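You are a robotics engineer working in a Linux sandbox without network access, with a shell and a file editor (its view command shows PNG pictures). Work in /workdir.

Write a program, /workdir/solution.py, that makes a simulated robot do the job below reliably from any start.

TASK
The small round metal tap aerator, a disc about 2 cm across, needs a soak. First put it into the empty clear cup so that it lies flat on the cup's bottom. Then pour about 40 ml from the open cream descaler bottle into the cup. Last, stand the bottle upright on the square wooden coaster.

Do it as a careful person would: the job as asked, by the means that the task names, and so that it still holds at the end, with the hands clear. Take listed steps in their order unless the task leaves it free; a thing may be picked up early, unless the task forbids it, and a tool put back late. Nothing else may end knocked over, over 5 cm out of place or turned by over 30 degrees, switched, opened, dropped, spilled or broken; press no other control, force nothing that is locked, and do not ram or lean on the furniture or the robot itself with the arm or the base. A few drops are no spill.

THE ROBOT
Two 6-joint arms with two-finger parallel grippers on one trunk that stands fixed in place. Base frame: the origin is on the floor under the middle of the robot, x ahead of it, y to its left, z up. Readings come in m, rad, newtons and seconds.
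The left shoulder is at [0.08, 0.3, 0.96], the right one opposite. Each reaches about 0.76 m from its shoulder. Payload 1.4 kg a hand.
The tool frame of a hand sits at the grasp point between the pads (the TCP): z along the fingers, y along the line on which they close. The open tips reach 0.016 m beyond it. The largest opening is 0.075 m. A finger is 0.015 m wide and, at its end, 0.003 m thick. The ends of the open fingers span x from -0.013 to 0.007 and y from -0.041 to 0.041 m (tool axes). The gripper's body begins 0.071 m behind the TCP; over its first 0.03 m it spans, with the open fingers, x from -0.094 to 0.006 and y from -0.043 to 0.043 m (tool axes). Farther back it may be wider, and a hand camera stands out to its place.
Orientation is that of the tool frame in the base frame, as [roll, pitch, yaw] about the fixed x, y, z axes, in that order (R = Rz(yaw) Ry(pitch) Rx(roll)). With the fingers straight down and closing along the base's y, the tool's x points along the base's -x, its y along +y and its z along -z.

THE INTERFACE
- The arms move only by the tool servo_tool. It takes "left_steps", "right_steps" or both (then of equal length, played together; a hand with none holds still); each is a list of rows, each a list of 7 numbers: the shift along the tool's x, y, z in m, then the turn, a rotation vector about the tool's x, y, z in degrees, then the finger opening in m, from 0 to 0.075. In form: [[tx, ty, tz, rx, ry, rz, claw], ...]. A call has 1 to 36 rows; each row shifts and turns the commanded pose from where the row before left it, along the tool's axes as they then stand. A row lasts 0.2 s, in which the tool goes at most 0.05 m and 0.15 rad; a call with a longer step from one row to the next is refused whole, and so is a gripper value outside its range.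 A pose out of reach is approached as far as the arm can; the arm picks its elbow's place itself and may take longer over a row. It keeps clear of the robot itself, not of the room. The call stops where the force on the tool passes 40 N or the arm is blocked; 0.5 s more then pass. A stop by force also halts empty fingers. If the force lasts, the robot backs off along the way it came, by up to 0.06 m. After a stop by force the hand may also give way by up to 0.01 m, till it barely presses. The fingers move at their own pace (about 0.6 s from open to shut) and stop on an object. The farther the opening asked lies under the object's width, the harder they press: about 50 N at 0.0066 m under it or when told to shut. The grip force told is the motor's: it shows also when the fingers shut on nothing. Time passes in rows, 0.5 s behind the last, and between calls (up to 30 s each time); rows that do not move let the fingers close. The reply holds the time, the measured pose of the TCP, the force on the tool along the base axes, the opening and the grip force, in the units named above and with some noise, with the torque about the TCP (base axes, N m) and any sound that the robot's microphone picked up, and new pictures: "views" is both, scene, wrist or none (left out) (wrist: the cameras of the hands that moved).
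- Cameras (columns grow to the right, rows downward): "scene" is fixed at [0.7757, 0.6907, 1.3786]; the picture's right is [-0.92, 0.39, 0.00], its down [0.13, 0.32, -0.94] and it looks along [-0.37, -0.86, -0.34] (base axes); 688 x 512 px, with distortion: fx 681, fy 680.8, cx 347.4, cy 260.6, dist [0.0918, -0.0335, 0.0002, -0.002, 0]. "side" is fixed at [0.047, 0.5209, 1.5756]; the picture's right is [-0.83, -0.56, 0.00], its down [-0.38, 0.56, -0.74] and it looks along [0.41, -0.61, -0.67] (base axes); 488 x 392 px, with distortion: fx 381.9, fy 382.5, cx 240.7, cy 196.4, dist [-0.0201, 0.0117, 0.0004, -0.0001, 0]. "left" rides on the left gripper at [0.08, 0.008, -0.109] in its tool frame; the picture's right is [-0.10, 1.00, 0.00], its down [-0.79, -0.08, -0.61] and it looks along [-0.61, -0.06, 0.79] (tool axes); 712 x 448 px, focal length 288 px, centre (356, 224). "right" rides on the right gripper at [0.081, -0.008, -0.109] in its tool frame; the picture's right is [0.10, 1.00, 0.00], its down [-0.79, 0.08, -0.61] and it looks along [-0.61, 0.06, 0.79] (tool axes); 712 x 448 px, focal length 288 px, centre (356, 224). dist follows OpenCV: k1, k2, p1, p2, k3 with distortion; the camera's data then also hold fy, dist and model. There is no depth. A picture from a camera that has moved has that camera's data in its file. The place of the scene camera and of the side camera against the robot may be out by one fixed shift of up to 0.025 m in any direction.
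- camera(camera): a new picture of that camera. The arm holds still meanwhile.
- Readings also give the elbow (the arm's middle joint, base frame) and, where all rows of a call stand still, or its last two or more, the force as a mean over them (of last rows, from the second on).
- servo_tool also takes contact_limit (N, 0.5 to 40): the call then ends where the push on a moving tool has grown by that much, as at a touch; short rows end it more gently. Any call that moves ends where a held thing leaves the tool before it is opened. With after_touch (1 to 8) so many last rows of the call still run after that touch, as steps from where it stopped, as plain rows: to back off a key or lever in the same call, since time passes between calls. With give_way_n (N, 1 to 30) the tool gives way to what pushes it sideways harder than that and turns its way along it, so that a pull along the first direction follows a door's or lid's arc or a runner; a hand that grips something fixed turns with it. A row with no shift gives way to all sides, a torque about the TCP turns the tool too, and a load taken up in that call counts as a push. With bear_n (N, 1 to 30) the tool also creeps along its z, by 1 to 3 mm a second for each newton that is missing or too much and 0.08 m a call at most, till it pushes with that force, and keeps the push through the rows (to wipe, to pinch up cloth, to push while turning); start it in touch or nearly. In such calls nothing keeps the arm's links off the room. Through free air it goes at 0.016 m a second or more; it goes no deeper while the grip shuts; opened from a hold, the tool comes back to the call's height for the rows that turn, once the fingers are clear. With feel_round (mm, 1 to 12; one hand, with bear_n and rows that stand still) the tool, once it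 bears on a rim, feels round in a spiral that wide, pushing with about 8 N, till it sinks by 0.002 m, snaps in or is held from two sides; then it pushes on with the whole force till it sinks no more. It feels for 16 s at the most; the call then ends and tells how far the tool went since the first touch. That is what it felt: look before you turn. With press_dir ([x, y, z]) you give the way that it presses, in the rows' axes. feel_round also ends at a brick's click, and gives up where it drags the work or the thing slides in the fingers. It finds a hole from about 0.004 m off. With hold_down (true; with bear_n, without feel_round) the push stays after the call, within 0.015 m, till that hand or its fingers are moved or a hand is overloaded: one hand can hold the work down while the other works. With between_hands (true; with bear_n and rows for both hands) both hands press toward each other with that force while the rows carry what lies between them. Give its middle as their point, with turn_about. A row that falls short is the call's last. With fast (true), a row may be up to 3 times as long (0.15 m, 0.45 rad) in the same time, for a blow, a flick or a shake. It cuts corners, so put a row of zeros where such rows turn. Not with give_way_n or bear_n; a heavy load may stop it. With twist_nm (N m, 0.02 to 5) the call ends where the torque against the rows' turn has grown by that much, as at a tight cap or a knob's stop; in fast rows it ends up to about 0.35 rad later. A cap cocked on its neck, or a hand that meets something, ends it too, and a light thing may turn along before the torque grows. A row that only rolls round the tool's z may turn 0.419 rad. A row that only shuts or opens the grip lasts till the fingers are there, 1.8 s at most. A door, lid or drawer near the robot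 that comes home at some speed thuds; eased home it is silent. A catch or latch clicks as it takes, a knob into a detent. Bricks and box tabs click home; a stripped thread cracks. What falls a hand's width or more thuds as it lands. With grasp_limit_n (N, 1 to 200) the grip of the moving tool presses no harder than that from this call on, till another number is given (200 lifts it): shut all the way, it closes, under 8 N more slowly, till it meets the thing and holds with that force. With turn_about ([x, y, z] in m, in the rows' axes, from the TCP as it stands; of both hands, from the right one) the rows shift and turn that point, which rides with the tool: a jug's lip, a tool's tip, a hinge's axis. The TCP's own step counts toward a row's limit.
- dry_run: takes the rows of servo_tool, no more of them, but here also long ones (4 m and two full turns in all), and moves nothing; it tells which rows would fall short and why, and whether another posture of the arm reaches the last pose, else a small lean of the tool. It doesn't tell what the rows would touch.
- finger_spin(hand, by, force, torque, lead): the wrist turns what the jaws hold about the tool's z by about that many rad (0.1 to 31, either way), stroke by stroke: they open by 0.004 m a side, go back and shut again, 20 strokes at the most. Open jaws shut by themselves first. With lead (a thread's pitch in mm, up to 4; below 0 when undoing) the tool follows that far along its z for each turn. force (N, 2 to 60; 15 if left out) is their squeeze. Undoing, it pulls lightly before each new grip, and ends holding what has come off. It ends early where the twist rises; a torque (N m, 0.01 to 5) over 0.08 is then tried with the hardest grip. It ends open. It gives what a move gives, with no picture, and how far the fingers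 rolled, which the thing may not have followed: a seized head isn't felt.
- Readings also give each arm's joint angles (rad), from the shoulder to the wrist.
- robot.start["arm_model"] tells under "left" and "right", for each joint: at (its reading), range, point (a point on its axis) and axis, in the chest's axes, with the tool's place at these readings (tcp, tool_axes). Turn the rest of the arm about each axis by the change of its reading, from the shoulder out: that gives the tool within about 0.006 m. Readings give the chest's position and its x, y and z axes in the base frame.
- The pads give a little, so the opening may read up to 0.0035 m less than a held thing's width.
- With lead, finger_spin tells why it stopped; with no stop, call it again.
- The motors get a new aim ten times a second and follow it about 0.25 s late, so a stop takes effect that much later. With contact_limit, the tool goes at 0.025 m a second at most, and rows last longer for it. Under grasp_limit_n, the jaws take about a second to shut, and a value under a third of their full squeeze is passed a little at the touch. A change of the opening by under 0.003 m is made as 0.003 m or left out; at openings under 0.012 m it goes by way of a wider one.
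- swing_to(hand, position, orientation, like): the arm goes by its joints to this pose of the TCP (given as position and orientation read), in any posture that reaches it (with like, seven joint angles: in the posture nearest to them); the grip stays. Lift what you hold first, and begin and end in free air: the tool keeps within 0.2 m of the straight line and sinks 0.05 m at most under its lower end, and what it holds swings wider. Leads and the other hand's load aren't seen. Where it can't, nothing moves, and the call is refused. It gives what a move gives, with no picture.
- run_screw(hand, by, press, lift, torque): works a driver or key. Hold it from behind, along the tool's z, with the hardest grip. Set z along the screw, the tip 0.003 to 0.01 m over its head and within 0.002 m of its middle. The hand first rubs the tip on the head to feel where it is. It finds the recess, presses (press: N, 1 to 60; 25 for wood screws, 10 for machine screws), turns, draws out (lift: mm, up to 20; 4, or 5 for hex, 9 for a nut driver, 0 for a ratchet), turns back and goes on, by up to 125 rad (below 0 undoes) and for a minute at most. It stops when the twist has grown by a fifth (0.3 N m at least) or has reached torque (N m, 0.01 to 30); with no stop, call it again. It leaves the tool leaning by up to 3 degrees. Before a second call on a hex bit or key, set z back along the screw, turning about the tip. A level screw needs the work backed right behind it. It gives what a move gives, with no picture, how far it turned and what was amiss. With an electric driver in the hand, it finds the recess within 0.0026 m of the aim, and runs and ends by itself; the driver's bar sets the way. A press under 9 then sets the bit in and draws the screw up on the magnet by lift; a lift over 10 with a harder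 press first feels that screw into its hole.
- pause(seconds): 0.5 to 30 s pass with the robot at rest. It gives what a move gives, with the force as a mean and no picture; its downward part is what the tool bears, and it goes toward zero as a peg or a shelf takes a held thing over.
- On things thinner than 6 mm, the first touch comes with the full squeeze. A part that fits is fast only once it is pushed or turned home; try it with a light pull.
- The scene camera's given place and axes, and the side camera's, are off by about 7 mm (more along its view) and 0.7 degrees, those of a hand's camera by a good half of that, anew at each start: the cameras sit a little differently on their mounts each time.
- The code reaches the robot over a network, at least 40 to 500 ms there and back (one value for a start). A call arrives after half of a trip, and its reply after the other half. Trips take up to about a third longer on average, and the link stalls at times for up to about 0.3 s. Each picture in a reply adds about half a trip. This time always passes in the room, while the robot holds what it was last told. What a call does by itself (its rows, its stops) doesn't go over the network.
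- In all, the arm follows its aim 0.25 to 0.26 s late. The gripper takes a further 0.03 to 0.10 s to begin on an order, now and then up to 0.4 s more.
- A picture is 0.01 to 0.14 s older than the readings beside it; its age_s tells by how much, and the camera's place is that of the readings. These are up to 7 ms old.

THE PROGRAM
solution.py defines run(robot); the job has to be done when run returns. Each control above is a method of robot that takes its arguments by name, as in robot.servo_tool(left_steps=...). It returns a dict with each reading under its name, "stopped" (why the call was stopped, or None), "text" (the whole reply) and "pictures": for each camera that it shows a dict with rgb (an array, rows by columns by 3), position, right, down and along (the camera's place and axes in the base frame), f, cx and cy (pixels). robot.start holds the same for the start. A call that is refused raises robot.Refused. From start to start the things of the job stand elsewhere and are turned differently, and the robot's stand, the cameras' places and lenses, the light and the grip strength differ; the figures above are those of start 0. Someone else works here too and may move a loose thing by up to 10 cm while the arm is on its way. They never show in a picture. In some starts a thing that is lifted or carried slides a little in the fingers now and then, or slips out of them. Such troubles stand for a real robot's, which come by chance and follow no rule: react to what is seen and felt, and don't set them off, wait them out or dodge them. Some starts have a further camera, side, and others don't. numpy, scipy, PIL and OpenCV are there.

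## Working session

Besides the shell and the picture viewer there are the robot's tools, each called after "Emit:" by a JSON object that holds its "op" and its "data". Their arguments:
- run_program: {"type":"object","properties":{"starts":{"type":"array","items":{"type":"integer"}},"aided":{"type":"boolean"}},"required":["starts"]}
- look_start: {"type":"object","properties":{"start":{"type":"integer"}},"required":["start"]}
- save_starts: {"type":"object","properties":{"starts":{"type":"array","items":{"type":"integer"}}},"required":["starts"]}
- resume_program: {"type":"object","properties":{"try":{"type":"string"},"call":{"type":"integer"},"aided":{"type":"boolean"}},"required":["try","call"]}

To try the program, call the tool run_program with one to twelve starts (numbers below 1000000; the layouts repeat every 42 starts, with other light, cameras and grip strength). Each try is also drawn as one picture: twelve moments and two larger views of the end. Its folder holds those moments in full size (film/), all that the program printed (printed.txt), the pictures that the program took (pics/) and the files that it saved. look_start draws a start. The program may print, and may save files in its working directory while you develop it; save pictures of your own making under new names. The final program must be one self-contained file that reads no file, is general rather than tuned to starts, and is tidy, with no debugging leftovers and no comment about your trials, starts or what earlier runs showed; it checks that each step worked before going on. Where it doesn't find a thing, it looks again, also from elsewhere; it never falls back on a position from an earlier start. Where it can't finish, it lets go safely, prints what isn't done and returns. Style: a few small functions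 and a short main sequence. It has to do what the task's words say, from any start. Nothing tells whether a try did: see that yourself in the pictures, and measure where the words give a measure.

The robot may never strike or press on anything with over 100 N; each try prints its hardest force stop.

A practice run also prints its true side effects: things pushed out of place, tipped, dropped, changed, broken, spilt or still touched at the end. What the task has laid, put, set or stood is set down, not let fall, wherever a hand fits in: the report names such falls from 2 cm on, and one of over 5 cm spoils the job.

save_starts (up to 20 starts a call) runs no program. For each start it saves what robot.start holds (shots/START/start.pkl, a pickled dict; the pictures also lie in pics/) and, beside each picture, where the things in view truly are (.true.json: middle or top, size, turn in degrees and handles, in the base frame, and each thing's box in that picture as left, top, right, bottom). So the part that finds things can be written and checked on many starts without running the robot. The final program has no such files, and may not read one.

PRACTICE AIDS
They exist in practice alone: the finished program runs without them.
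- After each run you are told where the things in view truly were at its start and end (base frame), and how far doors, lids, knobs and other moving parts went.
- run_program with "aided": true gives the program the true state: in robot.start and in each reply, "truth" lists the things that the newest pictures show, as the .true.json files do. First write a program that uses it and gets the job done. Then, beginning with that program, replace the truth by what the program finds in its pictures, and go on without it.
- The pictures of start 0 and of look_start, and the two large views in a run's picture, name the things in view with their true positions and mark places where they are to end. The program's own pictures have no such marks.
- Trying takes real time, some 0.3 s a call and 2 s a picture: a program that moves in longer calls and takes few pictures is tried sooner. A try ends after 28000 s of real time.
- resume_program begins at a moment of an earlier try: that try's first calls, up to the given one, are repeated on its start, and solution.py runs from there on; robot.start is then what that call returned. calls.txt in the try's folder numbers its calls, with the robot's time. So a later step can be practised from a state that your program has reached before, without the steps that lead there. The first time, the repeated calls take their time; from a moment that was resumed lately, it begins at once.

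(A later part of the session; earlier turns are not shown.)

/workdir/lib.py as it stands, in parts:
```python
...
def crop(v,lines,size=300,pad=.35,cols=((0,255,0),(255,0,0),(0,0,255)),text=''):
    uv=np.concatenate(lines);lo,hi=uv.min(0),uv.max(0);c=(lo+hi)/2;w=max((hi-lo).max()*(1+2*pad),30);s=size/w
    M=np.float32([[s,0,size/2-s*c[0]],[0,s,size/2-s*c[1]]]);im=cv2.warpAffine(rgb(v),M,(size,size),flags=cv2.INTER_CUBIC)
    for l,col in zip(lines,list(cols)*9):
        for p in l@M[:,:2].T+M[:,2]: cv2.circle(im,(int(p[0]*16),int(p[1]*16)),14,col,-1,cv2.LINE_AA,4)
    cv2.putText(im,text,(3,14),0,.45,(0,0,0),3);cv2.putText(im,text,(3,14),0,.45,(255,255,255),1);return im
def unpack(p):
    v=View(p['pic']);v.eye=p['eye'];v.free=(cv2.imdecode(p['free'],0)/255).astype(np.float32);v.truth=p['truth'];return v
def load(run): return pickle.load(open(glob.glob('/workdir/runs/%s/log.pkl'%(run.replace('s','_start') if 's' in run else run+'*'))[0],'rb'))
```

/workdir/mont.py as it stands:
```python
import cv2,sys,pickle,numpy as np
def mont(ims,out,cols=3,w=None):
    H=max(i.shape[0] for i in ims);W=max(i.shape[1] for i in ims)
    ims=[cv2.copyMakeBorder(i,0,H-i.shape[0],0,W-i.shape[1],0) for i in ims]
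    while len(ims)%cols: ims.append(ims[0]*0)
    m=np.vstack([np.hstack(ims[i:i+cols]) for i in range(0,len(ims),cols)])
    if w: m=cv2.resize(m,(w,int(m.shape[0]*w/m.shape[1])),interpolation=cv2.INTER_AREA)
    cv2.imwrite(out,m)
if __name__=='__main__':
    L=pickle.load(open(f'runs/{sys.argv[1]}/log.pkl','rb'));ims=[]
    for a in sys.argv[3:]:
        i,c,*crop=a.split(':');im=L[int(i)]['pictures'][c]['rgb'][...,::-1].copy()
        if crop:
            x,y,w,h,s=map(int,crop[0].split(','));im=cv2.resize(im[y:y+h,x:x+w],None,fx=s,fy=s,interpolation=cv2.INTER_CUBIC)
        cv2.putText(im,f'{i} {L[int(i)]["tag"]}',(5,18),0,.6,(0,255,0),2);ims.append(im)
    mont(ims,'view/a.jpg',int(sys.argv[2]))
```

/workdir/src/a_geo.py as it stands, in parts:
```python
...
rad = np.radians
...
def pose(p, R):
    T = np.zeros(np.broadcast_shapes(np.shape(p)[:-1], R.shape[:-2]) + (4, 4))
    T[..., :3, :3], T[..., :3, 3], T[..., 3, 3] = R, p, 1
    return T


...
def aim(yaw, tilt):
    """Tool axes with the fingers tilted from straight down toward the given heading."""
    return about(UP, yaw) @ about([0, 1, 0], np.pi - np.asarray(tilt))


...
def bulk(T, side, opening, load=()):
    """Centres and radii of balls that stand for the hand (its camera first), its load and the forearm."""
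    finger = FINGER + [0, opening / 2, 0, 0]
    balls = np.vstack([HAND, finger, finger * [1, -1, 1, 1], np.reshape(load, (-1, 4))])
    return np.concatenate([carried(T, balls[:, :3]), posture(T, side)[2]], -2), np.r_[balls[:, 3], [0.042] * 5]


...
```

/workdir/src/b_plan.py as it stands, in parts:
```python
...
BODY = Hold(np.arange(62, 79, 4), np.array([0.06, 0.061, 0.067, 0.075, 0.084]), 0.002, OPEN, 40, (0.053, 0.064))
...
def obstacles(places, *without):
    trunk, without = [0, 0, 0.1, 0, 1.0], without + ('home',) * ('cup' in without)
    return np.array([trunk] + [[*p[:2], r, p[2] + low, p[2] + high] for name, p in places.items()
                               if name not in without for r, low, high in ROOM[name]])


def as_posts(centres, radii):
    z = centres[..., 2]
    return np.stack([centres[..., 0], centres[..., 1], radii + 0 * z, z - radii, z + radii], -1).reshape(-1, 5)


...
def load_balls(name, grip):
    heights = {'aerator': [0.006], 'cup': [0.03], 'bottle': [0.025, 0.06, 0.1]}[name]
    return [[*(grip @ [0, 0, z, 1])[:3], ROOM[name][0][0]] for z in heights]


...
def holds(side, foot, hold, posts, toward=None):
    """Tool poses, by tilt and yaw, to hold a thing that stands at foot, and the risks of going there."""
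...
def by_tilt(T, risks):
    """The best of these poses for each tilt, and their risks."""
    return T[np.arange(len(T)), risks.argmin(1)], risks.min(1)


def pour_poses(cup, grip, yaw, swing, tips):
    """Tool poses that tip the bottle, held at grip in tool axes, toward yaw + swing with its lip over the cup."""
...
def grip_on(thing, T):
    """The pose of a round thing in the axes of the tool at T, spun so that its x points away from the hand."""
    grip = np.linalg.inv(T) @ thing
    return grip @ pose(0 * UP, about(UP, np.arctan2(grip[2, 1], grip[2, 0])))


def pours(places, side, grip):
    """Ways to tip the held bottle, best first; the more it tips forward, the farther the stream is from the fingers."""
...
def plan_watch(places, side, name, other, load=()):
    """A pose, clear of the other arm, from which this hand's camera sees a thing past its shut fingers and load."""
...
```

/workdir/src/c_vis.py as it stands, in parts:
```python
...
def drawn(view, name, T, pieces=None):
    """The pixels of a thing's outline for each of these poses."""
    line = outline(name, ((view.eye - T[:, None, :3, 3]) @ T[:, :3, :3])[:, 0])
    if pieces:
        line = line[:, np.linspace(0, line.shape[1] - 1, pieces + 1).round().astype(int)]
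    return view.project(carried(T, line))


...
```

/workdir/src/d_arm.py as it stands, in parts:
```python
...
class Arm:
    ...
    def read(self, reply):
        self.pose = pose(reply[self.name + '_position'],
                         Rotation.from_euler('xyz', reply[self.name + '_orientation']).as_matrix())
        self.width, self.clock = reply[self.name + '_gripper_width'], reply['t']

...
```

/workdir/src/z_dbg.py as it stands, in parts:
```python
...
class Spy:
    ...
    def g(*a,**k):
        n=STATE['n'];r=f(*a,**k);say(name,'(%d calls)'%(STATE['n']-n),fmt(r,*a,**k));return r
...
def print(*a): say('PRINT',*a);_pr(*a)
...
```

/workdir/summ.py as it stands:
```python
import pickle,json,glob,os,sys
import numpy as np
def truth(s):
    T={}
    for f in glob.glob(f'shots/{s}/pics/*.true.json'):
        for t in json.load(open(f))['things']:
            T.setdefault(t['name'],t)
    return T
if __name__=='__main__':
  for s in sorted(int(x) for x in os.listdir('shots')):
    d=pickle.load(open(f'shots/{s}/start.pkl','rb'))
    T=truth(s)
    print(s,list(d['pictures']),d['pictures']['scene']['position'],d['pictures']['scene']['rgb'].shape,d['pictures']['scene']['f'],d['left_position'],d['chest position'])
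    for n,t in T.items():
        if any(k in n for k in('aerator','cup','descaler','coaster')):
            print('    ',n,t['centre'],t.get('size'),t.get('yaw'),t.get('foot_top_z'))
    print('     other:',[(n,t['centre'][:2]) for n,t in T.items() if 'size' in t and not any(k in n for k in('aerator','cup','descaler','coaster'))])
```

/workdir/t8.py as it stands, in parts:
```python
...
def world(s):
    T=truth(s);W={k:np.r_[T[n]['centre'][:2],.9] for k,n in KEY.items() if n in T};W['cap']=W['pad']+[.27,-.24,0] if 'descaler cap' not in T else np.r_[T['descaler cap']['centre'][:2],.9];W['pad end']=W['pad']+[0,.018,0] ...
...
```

View /workdir/view/a.jpg

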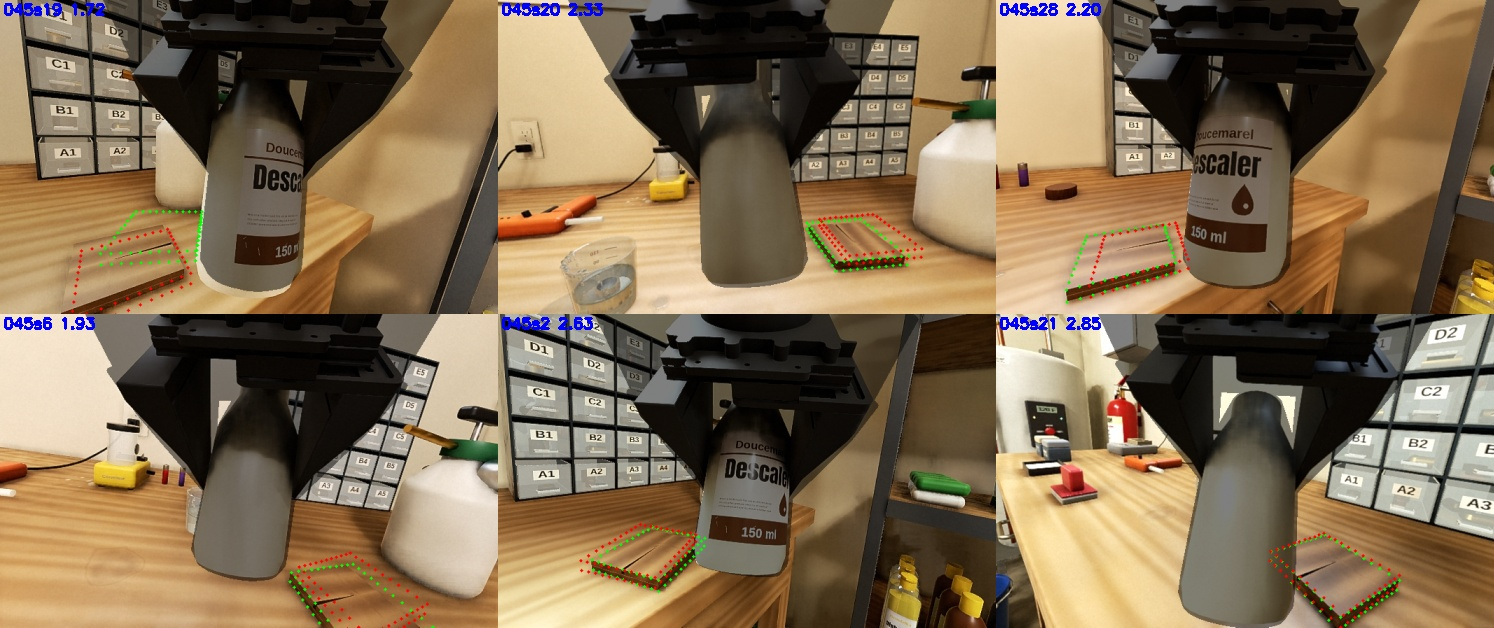

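```bash
cd /workdir; for s in 21 12 2; do echo "== $s"; grep -v "level#" runs/045_start$s/out.txt | grep -B12 "fingers missed" | sed -E 's/ +/ /g; s/\([0-9]+ calls\) //' | cut -c1-170; done; for s in 21 12; do grep -B1 "sprayer has" runs/045_start$s/out.txt | grep glance | cut -c1-200; done; grep -B8 "PRINT" runs/045_start8/out.txt | sed -E 's/ +/ /g' | cut -c1-170
```

```text
== 21
 14 17.1 survey#0 {'cap': (0.86, -0.09), 'pad': (5.0, -22.0), 'pad end': (0.585, 0.178), 'bottle': (6.0, -5.0), 'aerator': (8.0, -9.0), 'cup': (4.0, -10.0), 'sprayer': (1
 14 17.1 front_edge 0.498
 14 17.1 plan_relay ('bottle', array([ 0.553, -0.24 , 0.9 ]), np.float64(0.0), 1)
 15 41.9 set_fingers left 0.065 -> 0.0650
 16 47.5 travel left to [ 0.542 -0.059 1.01 ] -36/48 err [-0.5 0.5 9.9]
 19 47.5 glance#1 {'bottle': (6.0, -20.0), 'cup': (9.0, -30.0), 'sprayer': (10.0, -13.0)} missing {'coaster'}
 20 47.5 fit#2 bottle 2.03 moved [-16.6 8.2 9.4] lean [-0.9 3.6] vs truth [-10.6 3.2 15.4] tilt 0
 23 59.9 settle left err [ 0.6 -0. 2.8] bias [ 0.1 -0.8 -2.6]
 24 59.9 fit#3 bottle 1.60 moved [ 2.7 -4.9 1.8] lean [0.3 0.3] vs truth [-7.9 -1.7 17.2] tilt 0
 25 62.0 settle left err [-1.9 1. 1.9] bias [ 0.1 -0.8 -2.6]
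 26 65.3 MOVED bottle [0.624, -0.12, 0.965] [0.629, -0.118, 0.965] 0
 26 65.3 set_fingers left 0.000 -> 0.0000
 26 65.3 PRINT Taking a fresh look, since the fingers missed the bottle
== 12
 71 158.4 set_fingers left 0.075 -> 0.0750
 71 158.4 prepare risk 0.81 side -1 take [0.505 0.028 0.919] -1/32 put [ 0.53 -0.05 0.952] 28/30
 72 160.3 set_fingers right 0.045 -> 0.0451
 73 165.8 travel right to [0.462 0.025 0.978] -1/32 err [-2. 0.3 10. ]
 76 165.8 glance#9 {} missing {'sprayer', 'coaster', 'cup', 'bottle'}
 77 165.8 fit#10 aerator 2.55 moved [-1.3 -5.5 -0.5] lean [ 2.2 -0.4] vs truth [-7.2 -7.4 5.5] tilt 0
 80 180.0 settle right err [ 0.4 0.2 -2.4] bias [ 1.2 0.3 -7.1]
 81 180.0 fit#11 aerator 2.68 moved [ 1.6 -0.1 -1.1] lean [1.7 2.2] vs truth [-5.6 -7.5 4.4] tilt 0
 90 194.8 touch_down right err [ 0.5 0.7 -7.7] bias [ 0.8 -0.8 -11.3]
 91 194.8 fit#12 aerator 2.94 moved [ 1.8 0.9 -1.3] lean [2.5 1.1] vs truth [-3.8 -6.6 3.1] tilt 0
 92 198.4 MOVED aerator [0.518, 0.03, 0.906] [0.533, 0.025, 0.906] 0
 92 198.4 set_fingers right 0.000 -> 0.0000
 92 198.4 PRINT Taking a fresh look, since the fingers missed the aerator
== 2
 60 132.9 set_fingers right 0.075 -> 0.0749
 60 132.9 prepare risk 0.16 side -1 take [ 0.546 -0.12 0.919] 12/25 put [ 0.455 -0.06 0.952] 31/27
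 61 136.5 set_fingers right 0.045 -> 0.0452
 62 141.2 travel right to [ 0.517 -0.126 0.982] 12/25 err [-1.7 -1.1 9.3]
 65 141.2 glance#7 {'bottle': (4.0, -6.0), 'sprayer': (5.0, -25.0), 'cup': (8.0, -13.0)} missing {'coaster'}
 66 141.2 fit#8 aerator 3.42 moved [-7.3 8. -1. ] lean [ 3. -3.3] vs truth [-13.9 -4.2 5. ] tilt 0
 68 153.5 settle right err [-0.5 -0. 2.6] bias [ 1.5 0.9 -4.7]
 69 153.5 fit#9 aerator 3.54 moved [ 2.6 -1.5 -3.1] lean [ 3.1 -3.5] vs truth [-11.3 -5.7 1.8] tilt 0
 79 167.3 touch_down right err [-0.5 -0.2 -7.4] bias [ 2.2 -1.7 -12.3]
 80 167.3 fit#10 aerator 3.33 moved [ 2.6 -3.3 -0.8] lean [ 3.8 -5.3] vs truth [-8.6 -9. 1. ] tilt 0
 81 172.4 MOVED aerator [0.559, -0.106, 0.906] [0.565, -0.097, 0.906] 0
 81 172.4 set_fingers right 0.000 -> 0.0000
 81 172.4 PRINT Taking a fresh look, since the fingers missed the aerator
104 234.9 glance#14 {'sprayer': (15.0, -73.0), 'coaster': (11.0, -26.0), 'bottle': (2.0, -19.0)} missing set()
141 320.6 glance#18 {'bottle': (2.0, -9.0), 'cup': (7.0, -5.0), 'sprayer': (5.0, -3.0)} missing {'coaster'}
 41  93.9 glance#5 {'sprayer': (20.0, -78.0), 'coaster': (-27.0, -4.0), 'bottle': (21.0, -14.0)} missing {'cup'}
190 372.8 settle (2 calls) left err [-2.7 -0.1 2.3] bias [ 6.1 -1. 15.8]
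191 372.8 fit#43 bottle 1.47 moved [-2.4 2.3 0.6] lean [ 0.4 -28.8] vs truth [ 0.8 29.6 22.6] tilt 30
191 372.8 check_grip (1 calls) grip [63.4 -0.4 16.7] [ 0.3 -19.9]
192 372.8 fit#44 cup 1.45 moved [ 3.6 2.3 -0.3] lean [-1.5 0.5] vs truth [ 1.8 -0.8 5.7] tilt 0
195 379.0 settle (2 calls) left err [-0.5 -0.5 2. ] bias [ 7.5 0. 10.9]
196 382.8 set_fingers (1 calls) right 0.000 -> 0.0000
197 386.2 travel (1 calls) right to [ 0.495 -0.059 1.049] 9/48 err [-0.6 -1.6 8.3]
199 388.8 fit#45 cup 0.57 moved [-2.5 11.2 7.6] lean [ 1.5 -0.4] vs truth [-0.7 10.4 13.6] tilt 0
199 388.8 PRINT Taking a fresh look, since the cup is not where it was
```

```bash
cd /workdir; cat > t53.py <<'E'
from lib import *
ims=[]
for d in sorted(glob.glob('runs/045_*')):
    L=pickle.load(open(d+'/log.pkl','rb'));lines=open(d+'/out.txt').read().split('\n')
    for i,l in enumerate(lines):
        if ('missed the' in l and 'cup' not in l) or ' take aerator' in l or (' take bottle' in l and len(sys.argv)>1):
            f=[x for x in lines[:i] if 'fit#' in x][-1];e=L[int(f.split('#')[1].split()[0])];v=unpack(e['view'])
            side=min(e['arms'],key=lambda s:np.linalg.norm(e['arms'][s][:3,3]-v.eye));A=e['arms'][side];G=np.linalg.inv(A)@e['T']
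            w=[x for x in lines[:i] if 'set_fingers' in x][-1].split()[-1]
            print(d[9:],side,e['name'],'MISS' if 'missed' in l else 'ok  ',((G@[0,0,.006,1])[:3]*1e3).round(1),'tilt %.0f'%np.degrees(np.arccos(-G[2,2])),'roll %.1f'%np.degrees(G[1,2]),w,'t',l.split()[1])
            if 'missed' in l or len(ims)<3:
                ims.append(crop(v,[drawn(v,e['name'],e['T'][None])[0]],size=380,pad=1.1 if e['name']=='aerator' else .3)[::-1,::-1].copy());cv2.putText(ims[-1],d[9:]+(' MISS' if 'missed' in l else ''),(3,14),0,.5,(255,0,0),2)
mont(ims,'view/a.jpg',3)
E
python3 t53.py
```

```text
start12 -1 aerator MISS [-3.5  0.3 10.2] tilt 36 roll 1.3 0.0000 t 198.4
start2 -1 aerator MISS [-6.  -4.4  9.9] tilt 28 roll -5.7 0.0000 t 172.4
start21 1 bottle MISS [117.3  -2.   56.3] tilt 92 roll 0.3 0.0000 t 65.3
```

View /workdir/view/a.jpg

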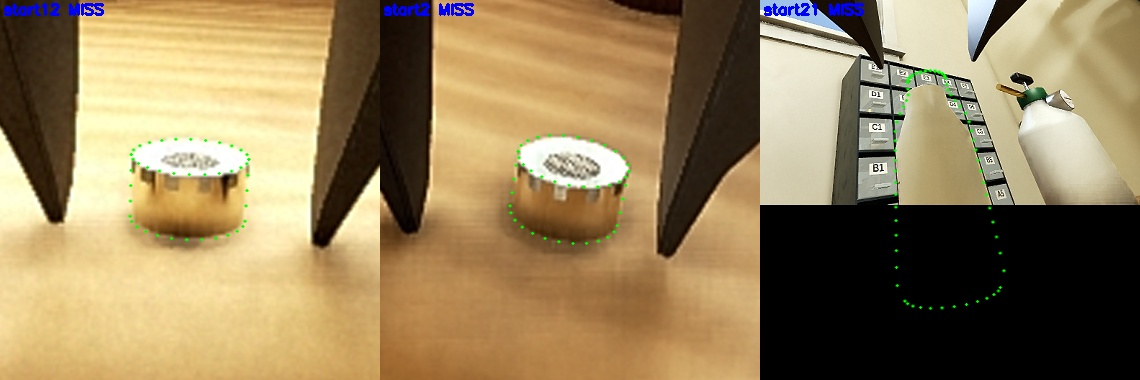

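```bash
cd /workdir; sed -i "s/or ' take aerator' in l or (' take bottle' in l and len(sys.argv)>1)/or ') aerator grip' in l or (') bottle grip' in l and len(sys.argv)>1)/" t53.py; python3 t53.py b | sort -k3,3 -k4,4; grep -h -B9 ") bottle grip \[1[01][0-9]" runs/045*/out.txt | grep -E "fit#|take" | cut -c1-130
```

```text
start12 -1 aerator MISS [-3.5  0.3 10.2] tilt 36 roll 1.3 0.0000 t 198.4
start2 -1 aerator MISS [-6.  -4.4  9.9] tilt 28 roll -5.7 0.0000 t 172.4
start0 1 aerator ok   [-2.2  0.8 10.6] tilt 32 roll 1.7 0.0204 t 127.1
start12 -1 aerator ok   [-2.  -0.2 11.4] tilt 37 roll 1.3 0.0200 t 362.8
start12 1 aerator ok   [-0.6  1.5  8.2] tilt 36 roll 1.1 0.0207 t 287.8
start12 1 aerator ok   [2.3 2.4 9.2] tilt 56 roll 0.5 0.0200 t 88.0
start19 1 aerator ok   [-1.1 -0.5 10.5] tilt 32 roll -0.0 0.0208 t 146.7
start2 -1 aerator ok   [ 0.3 -3.7 12.7] tilt 36 roll -6.8 0.0201 t 91.0
start2 -1 aerator ok   [-2.7 -2.3 12.9] tilt 29 roll -2.3 0.0205 t 268.2
start20 1 aerator ok   [-0.6 -1.  12.4] tilt 42 roll -0.9 0.0200 t 206.2
start21 -1 aerator ok   [-1.4 -1.2 10.5] tilt 34 roll -0.8 0.0209 t 521.9
start21 1 aerator ok   [2.9 1.7 8.9] tilt 56 roll 0.5 0.0200 t 403.5
start24 1 aerator ok   [ 1.   1.  10.8] tilt 33 roll 0.5 0.0204 t 167.6
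start24 1 aerator ok   [-1.1 -0.3 17.5] tilt 55 roll 0.5 0.0204 t 96.5
start25 1 aerator ok   [ 0.8  1.1 12.4] tilt 48 roll -1.2 0.0200 t 241.5
start25 1 aerator ok   [-2.9 -1.3  8.6] tilt 30 roll 0.3 0.0203 t 310.5
start28 1 aerator ok   [-3.3  0.9 12.4] tilt 34 roll 0.5 0.0202 t 358.1
start6 1 aerator ok   [-2.9  2.3  9.8] tilt 30 roll 0.8 0.0205 t 159.4
start8 1 aerator ok   [-1.9  0.2 11.6] tilt 30 roll -0.3 0.0211 t 141.8
start21 1 bottle MISS [117.3  -2.   56.3] tilt 92 roll 0.3 0.0000 t 65.3
start0 -1 bottle ok   [49.  -2.5 75.6] tilt 62 roll -2.6 0.0586 t 260.9
start12 -1 bottle ok   [56.2 -1.  76.8] tilt 71 roll 0.8 0.0587 t 424.2
start19 -1 bottle ok   [47.5 -0.4 76.3] tilt 59 roll -0.3 0.0567 t 423.1
start19 -1 bottle ok   [47.5 -1.3 74.8] tilt 60 roll 0.0 0.0570 t 501.4
start19 1 bottle ok   [51.3  0.4 71.9] tilt 63 roll -1.3 0.0575 t 293.9
start2 -1 bottle ok   [52.   1.7 82. ] tilt 68 roll -0.7 0.0594 t 334.8
start20 -1 bottle ok   [44.5 -3.5 78.2] tilt 59 roll -0.9 0.0580 t 425.9
start20 1 bottle ok   [ 95.5  -4.7 117.6] tilt 61 roll 0.0 0.0368 t 119.0
start20 1 bottle ok   [66.2 -0.4 73.7] tilt 70 roll 0.2 0.0587 t 264.1
start21 -1 bottle ok   [65.2  0.3 76.5] tilt 72 roll -1.0 0.0571 t 658.8
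start21 1 bottle ok   [116.    0.1  56.5] tilt 91 roll -0.2 0.0365 t 140.8
start24 -1 bottle ok   [116.   -1.8  80.7] tilt 79 roll -1.1 0.0367 t 243.2
start24 -1 bottle ok   [45.3  1.6 83.8] tilt 64 roll -0.9 0.0578 t 311.2
start25 -1 bottle ok   [114.9   2.3  46.1] tilt 92 roll -1.2 0.0375 t 76.5
start25 -1 bottle ok   [48.7  3.4 73.8] tilt 66 roll -0.8 0.0591 t 450.2
start28 -1 bottle ok   [47.6 -8.9 72.7] tilt 63 roll 0.3 0.0580 t 495.9
start28 1 bottle ok   [51.6 -4.1 77.3] tilt 67 roll 2.3 0.0592 t 729.2
start6 -1 bottle ok   [48.6 -2.8 77.3] tilt 63 roll -6.0 0.0590 t 317.8
start8 -1 bottle ok   [107.6   8.   82. ] tilt 73 roll -3.2 0.0362 t 292.2
start8 1 bottle ok   [53.8 -3.7 70.8] tilt 67 roll 1.4 0.0564 t 357.3
 48 100.9 fit#6 bottle 2.20 moved [  6.2  -7.3 -19.2] lean [ 3.3 -3.3] vs truth [  0.2   9.7 -13.2] tilt 0
 52 112.0 fit#7 bottle 2.68 moved [ 1.2 -4.4  0.8] lean [ 1.7 -0.8] vs truth [  1.3   5.3 -12.5] tilt 0
 56 119.0 take (14 calls) bottle grip [108.2   0.   67.1]
139 268.4 fit#34 bottle 1.94 moved [ 4.5  9.9 20.7] lean [-0.2 -1.9] vs truth [ 1.5  6.9 26.7] tilt 0
144 280.8 fit#35 bottle 2.41 moved [-2.6  7.3  3.9] lean [-1.7 -3.9] vs truth [-1.1 14.2 30.6] tilt 0
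150 292.2 take (17 calls) bottle grip [114.7   0.   32.7]
```

```bash
cd /workdir; python3 - <<'E'
import re,glob,numpy as np
R={}
for f in glob.glob('runs/04[345]*/out.txt'):
    for l in open(f):
        m=re.search(r'fit#\d+ (cup|bottle|coaster) ([-\d.]+) moved .* vs truth \[(.*?)\] tilt (\d+)',l)
        if m and int(m[4])<15: R.setdefault(m[1],[]).append((float(m[2]),np.hypot(*list(map(float,m[3].split()))[:2])))
for k,v in R.items():
    v=np.array(v);g=np.sort(v[v[:,1]<20,0]);print(k,len(g),'good lowest',g[:14],'median',np.median(g),'| off',v[v[:,1]>=20].round(1).tolist())
E
for s in 0 25 28; do python3 - <<E
import re
L=[l.split() for l in open('runs/045_start$s/calls.txt')]
t=[0]+[float(l[1]) for l in L];d={}
for l,a,b in zip(L,t,t[1:]): k=l[3];d.setdefault(k,[0,0]);d[k][0]+=1;d[k][1]+=b-a
print({k:(v[0],round(v[1])) for k,v in d.items()}, [(i+1,round(b-a)) for i,(a,b) in enumerate(zip(t,t[1:])) if b-a>8])
E
done
```

```text
cup 128 good lowest [0.57 0.77 1.04 1.11 1.17 1.19 1.2  1.23 1.26 1.26 1.27 1.27 1.3  1.31] median 1.65 | off [[0.5, 52.4], [0.3, 63.3], [0.6, 71.9], [1.0, 46.3]]
bottle 115 good lowest [1.22 1.33 1.35 1.44 1.49 1.54 1.56 1.6  1.63 1.64 1.66 1.69 1.79 1.83] median 2.46 | off [[2.1, 21.0]]
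coaster 26 good lowest [1.79 2.03 2.2  2.27 2.39 2.42 2.42 2.43 2.45 2.58 2.63 2.64 2.64 2.68] median 2.66 | off [[2.3, 21.8], [1.7, 41.9], [1.9, 24.0]]
{'servo_tool': (170, 337), 'swing_to': (4, 6), 'camera': (76, 40), 'pause': (1, 3)} [(15, 25)]
{'servo_tool': (238, 505), 'swing_to': (4, 7), 'camera': (105, 65), 'pause': (1, 3)} [(15, 28), (52, 19), (86, 18)]
{'servo_tool': (240, 707), 'swing_to': (18, 37), 'camera': (91, 47), 'pause': (1, 3)} [(15, 28), (20, 9), (38, 30), (43, 10), (61, 30), (88, 26), (275, 8), (284, 14)]
```

```bash
cd /workdir; grep -E "MOVED cup|plan_watched|check_grip|lip_err|fit#.* cup" runs/045_start19/out.txt | tail -12 | cut -c1-150; cat > t54.py <<'E'
from t8 import *
np.set_printoptions(suppress=True,precision=3,linewidth=200)
cupW={'cup':np.array([.55,0,.9])}
for tilt,h in zip(BODY.tilts,BODY.height):
    T=pose([0.002*-1,0,h],aim(0.,rad(tilt+2.)));g=grip_on(np.eye(4),T);o=[]
    for sw in (50,60,70,80):
        P=pour_poses(cupW['cup'],g,np.array(0.),rad(sw),np.array([30,42,55,65,75,85,95.]))
        c,r=bulk(P,1,.058);post=np.array([[.55,0,.03,.9,.96]])
        x=np.hypot(c[...,0]-.55,c[...,1]);d=np.hypot((x-.029).clip(0),(c[...,2]-.96).clip(0))-r
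        o.append('%d:%s'%(sw,(d.min(1)*1e3).round().astype(int)))
    print(tilt,' '.join(o))
E
python3 t54.py
```

```text
139 293.9 check_grip (1 calls) grip [67.6  0.7 21.3] [ -1.  -26.5]
139 293.9 plan_watched_pour (0 calls) 0.61 yaw -2 swing 70 watch 1.39 [ 0.522 -0.026  1.049] 11/48
143 304.0 check_grip (1 calls) grip [69.5 -0.2 15.4] [ -0.5 -23. ]
144 304.0 fit#38 cup 1.84 moved [ 0.3  3.2 14.8] lean [-4.5  0.2] vs truth [ 4.9 -4.3 20.8] tilt 0
150 318.1 fit#39 cup 1.26 moved [ 1.8 22.6  6.7] lean [4.4 1.4] vs truth [ 6.7 18.3 12.7] tilt 0
151 318.1 lip_error (0 calls) [ 3.6 -3.1  8.5]
169 339.8 MOVED cup [0.705, 0.196, 0.93] [0.71, 0.2, 0.93] 0
176 348.2 MOVED cup [0.71, 0.2, 0.93] [0.714, 0.203, 0.93] 0
181 354.8 MOVED cup [0.714, 0.203, 0.93] [0.719, 0.207, 0.93] 0
192 373.5 check_grip (1 calls) grip [68.7 -0.6 17.8] [ -0.  -24.4]
226 435.0 check_grip (1 calls) grip [61.8  1.9 30.6] [ -0.6 -29.8]
268 511.5 check_grip (1 calls) grip [54.5  1.1 29.3] [  0.2 -27.1]
62 50:[38 34 27 24 22 21 19] 60:[35 31 22 17 15 14 11] 70:[34 27 15 10  8  7  3] 80:[32 23  8  3  1  0 -4]
66 50:[38 33 27 27 25 27 24] 60:[35 30 22 20 17 19 16] 70:[33 27 17 12 10 11  8] 80:[33 23 10  5  3  3  0]
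70 50:[37 30 22 25 26 29 30] 60:[34 27 20 20 20 21 22] 70:[33 25 16 15 12 13 13] 80:[32 22 11  7  4  6  5]
74 50:[38 27 16 18 20 25 32] 60:[35 24 14 15 18 22 25] 70:[33 22 12 12 13 14 17] 80:[33 22  9  8  6  6  9]
78 50:[40 26 12 11 13 18 25] 60:[37 23  9  9 10 16 22] 70:[36 22  7  7  9 14 17] 80:[36 21  7  5  5  7  9]
```

```bash
cd /workdir; cat > t55.py <<'E'
from t8 import *
np.set_printoptions(suppress=True,precision=3,linewidth=200)
W=world(19);W.pop('aerator');W['cup']=np.array([.71,.193,.9]);W['pad']+=[-.0,-.01,0]
for side in(1,-1):
  take,taking=by_tilt(*holds(side,W['bottle'],BODY,obstacles(W,'bottle')));print(side,taking)
  for i in range(5):
    g=grip_on(pose(W['bottle'],np.eye(3)),take[i]);V=dict(W);V.pop('bottle');P=pours(V,side,g);load=load_balls('bottle',g)
    if P[0].risk>1.2: continue
    o=[]
    for k,p in enumerate(P):
        if p.risk<1.1: o.append((p.risk**2+p.risk/3+(w:=plan_watch(V,-side,'cup',as_posts(*bulk(p.poses,side,.06,load)))).risk,k,p.risk,np.degrees(p.yaw),np.degrees(p.swing),w.risk))
    print(BODY.tilts[i],len(o),np.array(sorted(o)[:3]).round(2).tolist())
E
python3 t55.py; grep "survey#" runs/045_start19/out.txt | cut -c1-300
```

```text
1 [0.558 0.186 0.245 0.293 0.279]
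62 9 [[1.53, 3.0, 0.71, -24.35, -70.0, 0.78], [1.6, 5.0, 0.9, -31.85, -60.0, 0.5], [1.67, 4.0, 0.78, -16.85, -70.0, 0.8]]
66 11 [[1.37, 5.0, 0.78, -31.85, -60.0, 0.5], [1.47, 4.0, 0.78, -16.85, -70.0, 0.6], [1.5, 8.0, 0.85, -24.35, -60.0, 0.5]]
70 13 [[1.23, 3.0, 0.31, 13.15, 60.0, 1.03], [1.29, 1.0, 0.14, 5.65, 70.0, 1.22], [1.35, 2.0, 0.16, -9.35, 70.0, 1.28]]
74 17 [[0.8, 0.0, 0.11, 13.15, 60.0, 0.75], [1.14, 1.0, 0.21, 5.65, 70.0, 1.03], [1.16, 4.0, 0.31, 13.15, 70.0, 0.96]]
78 19 [[0.79, 0.0, 0.08, 13.15, 60.0, 0.75], [0.83, 3.0, 0.35, 20.65, 60.0, 0.59], [0.95, 1.0, 0.33, 13.15, 70.0, 0.73]]
-1 [0.443 0.087 0.245 0.293 0.279]
 14  18.5 survey#0 {'cup': (23.0, -1.0), 'coaster': (26.0, -23.0), 'aerator': (20.0, 8.0), 'bottle': (16.0, 0.0), 'pad': (27.0, -13.0), 'pad end': (0.67, 0.343), 'cap': (0.875, 0.025), 'sprayer': (7.0, -14.0)} missing set()
```

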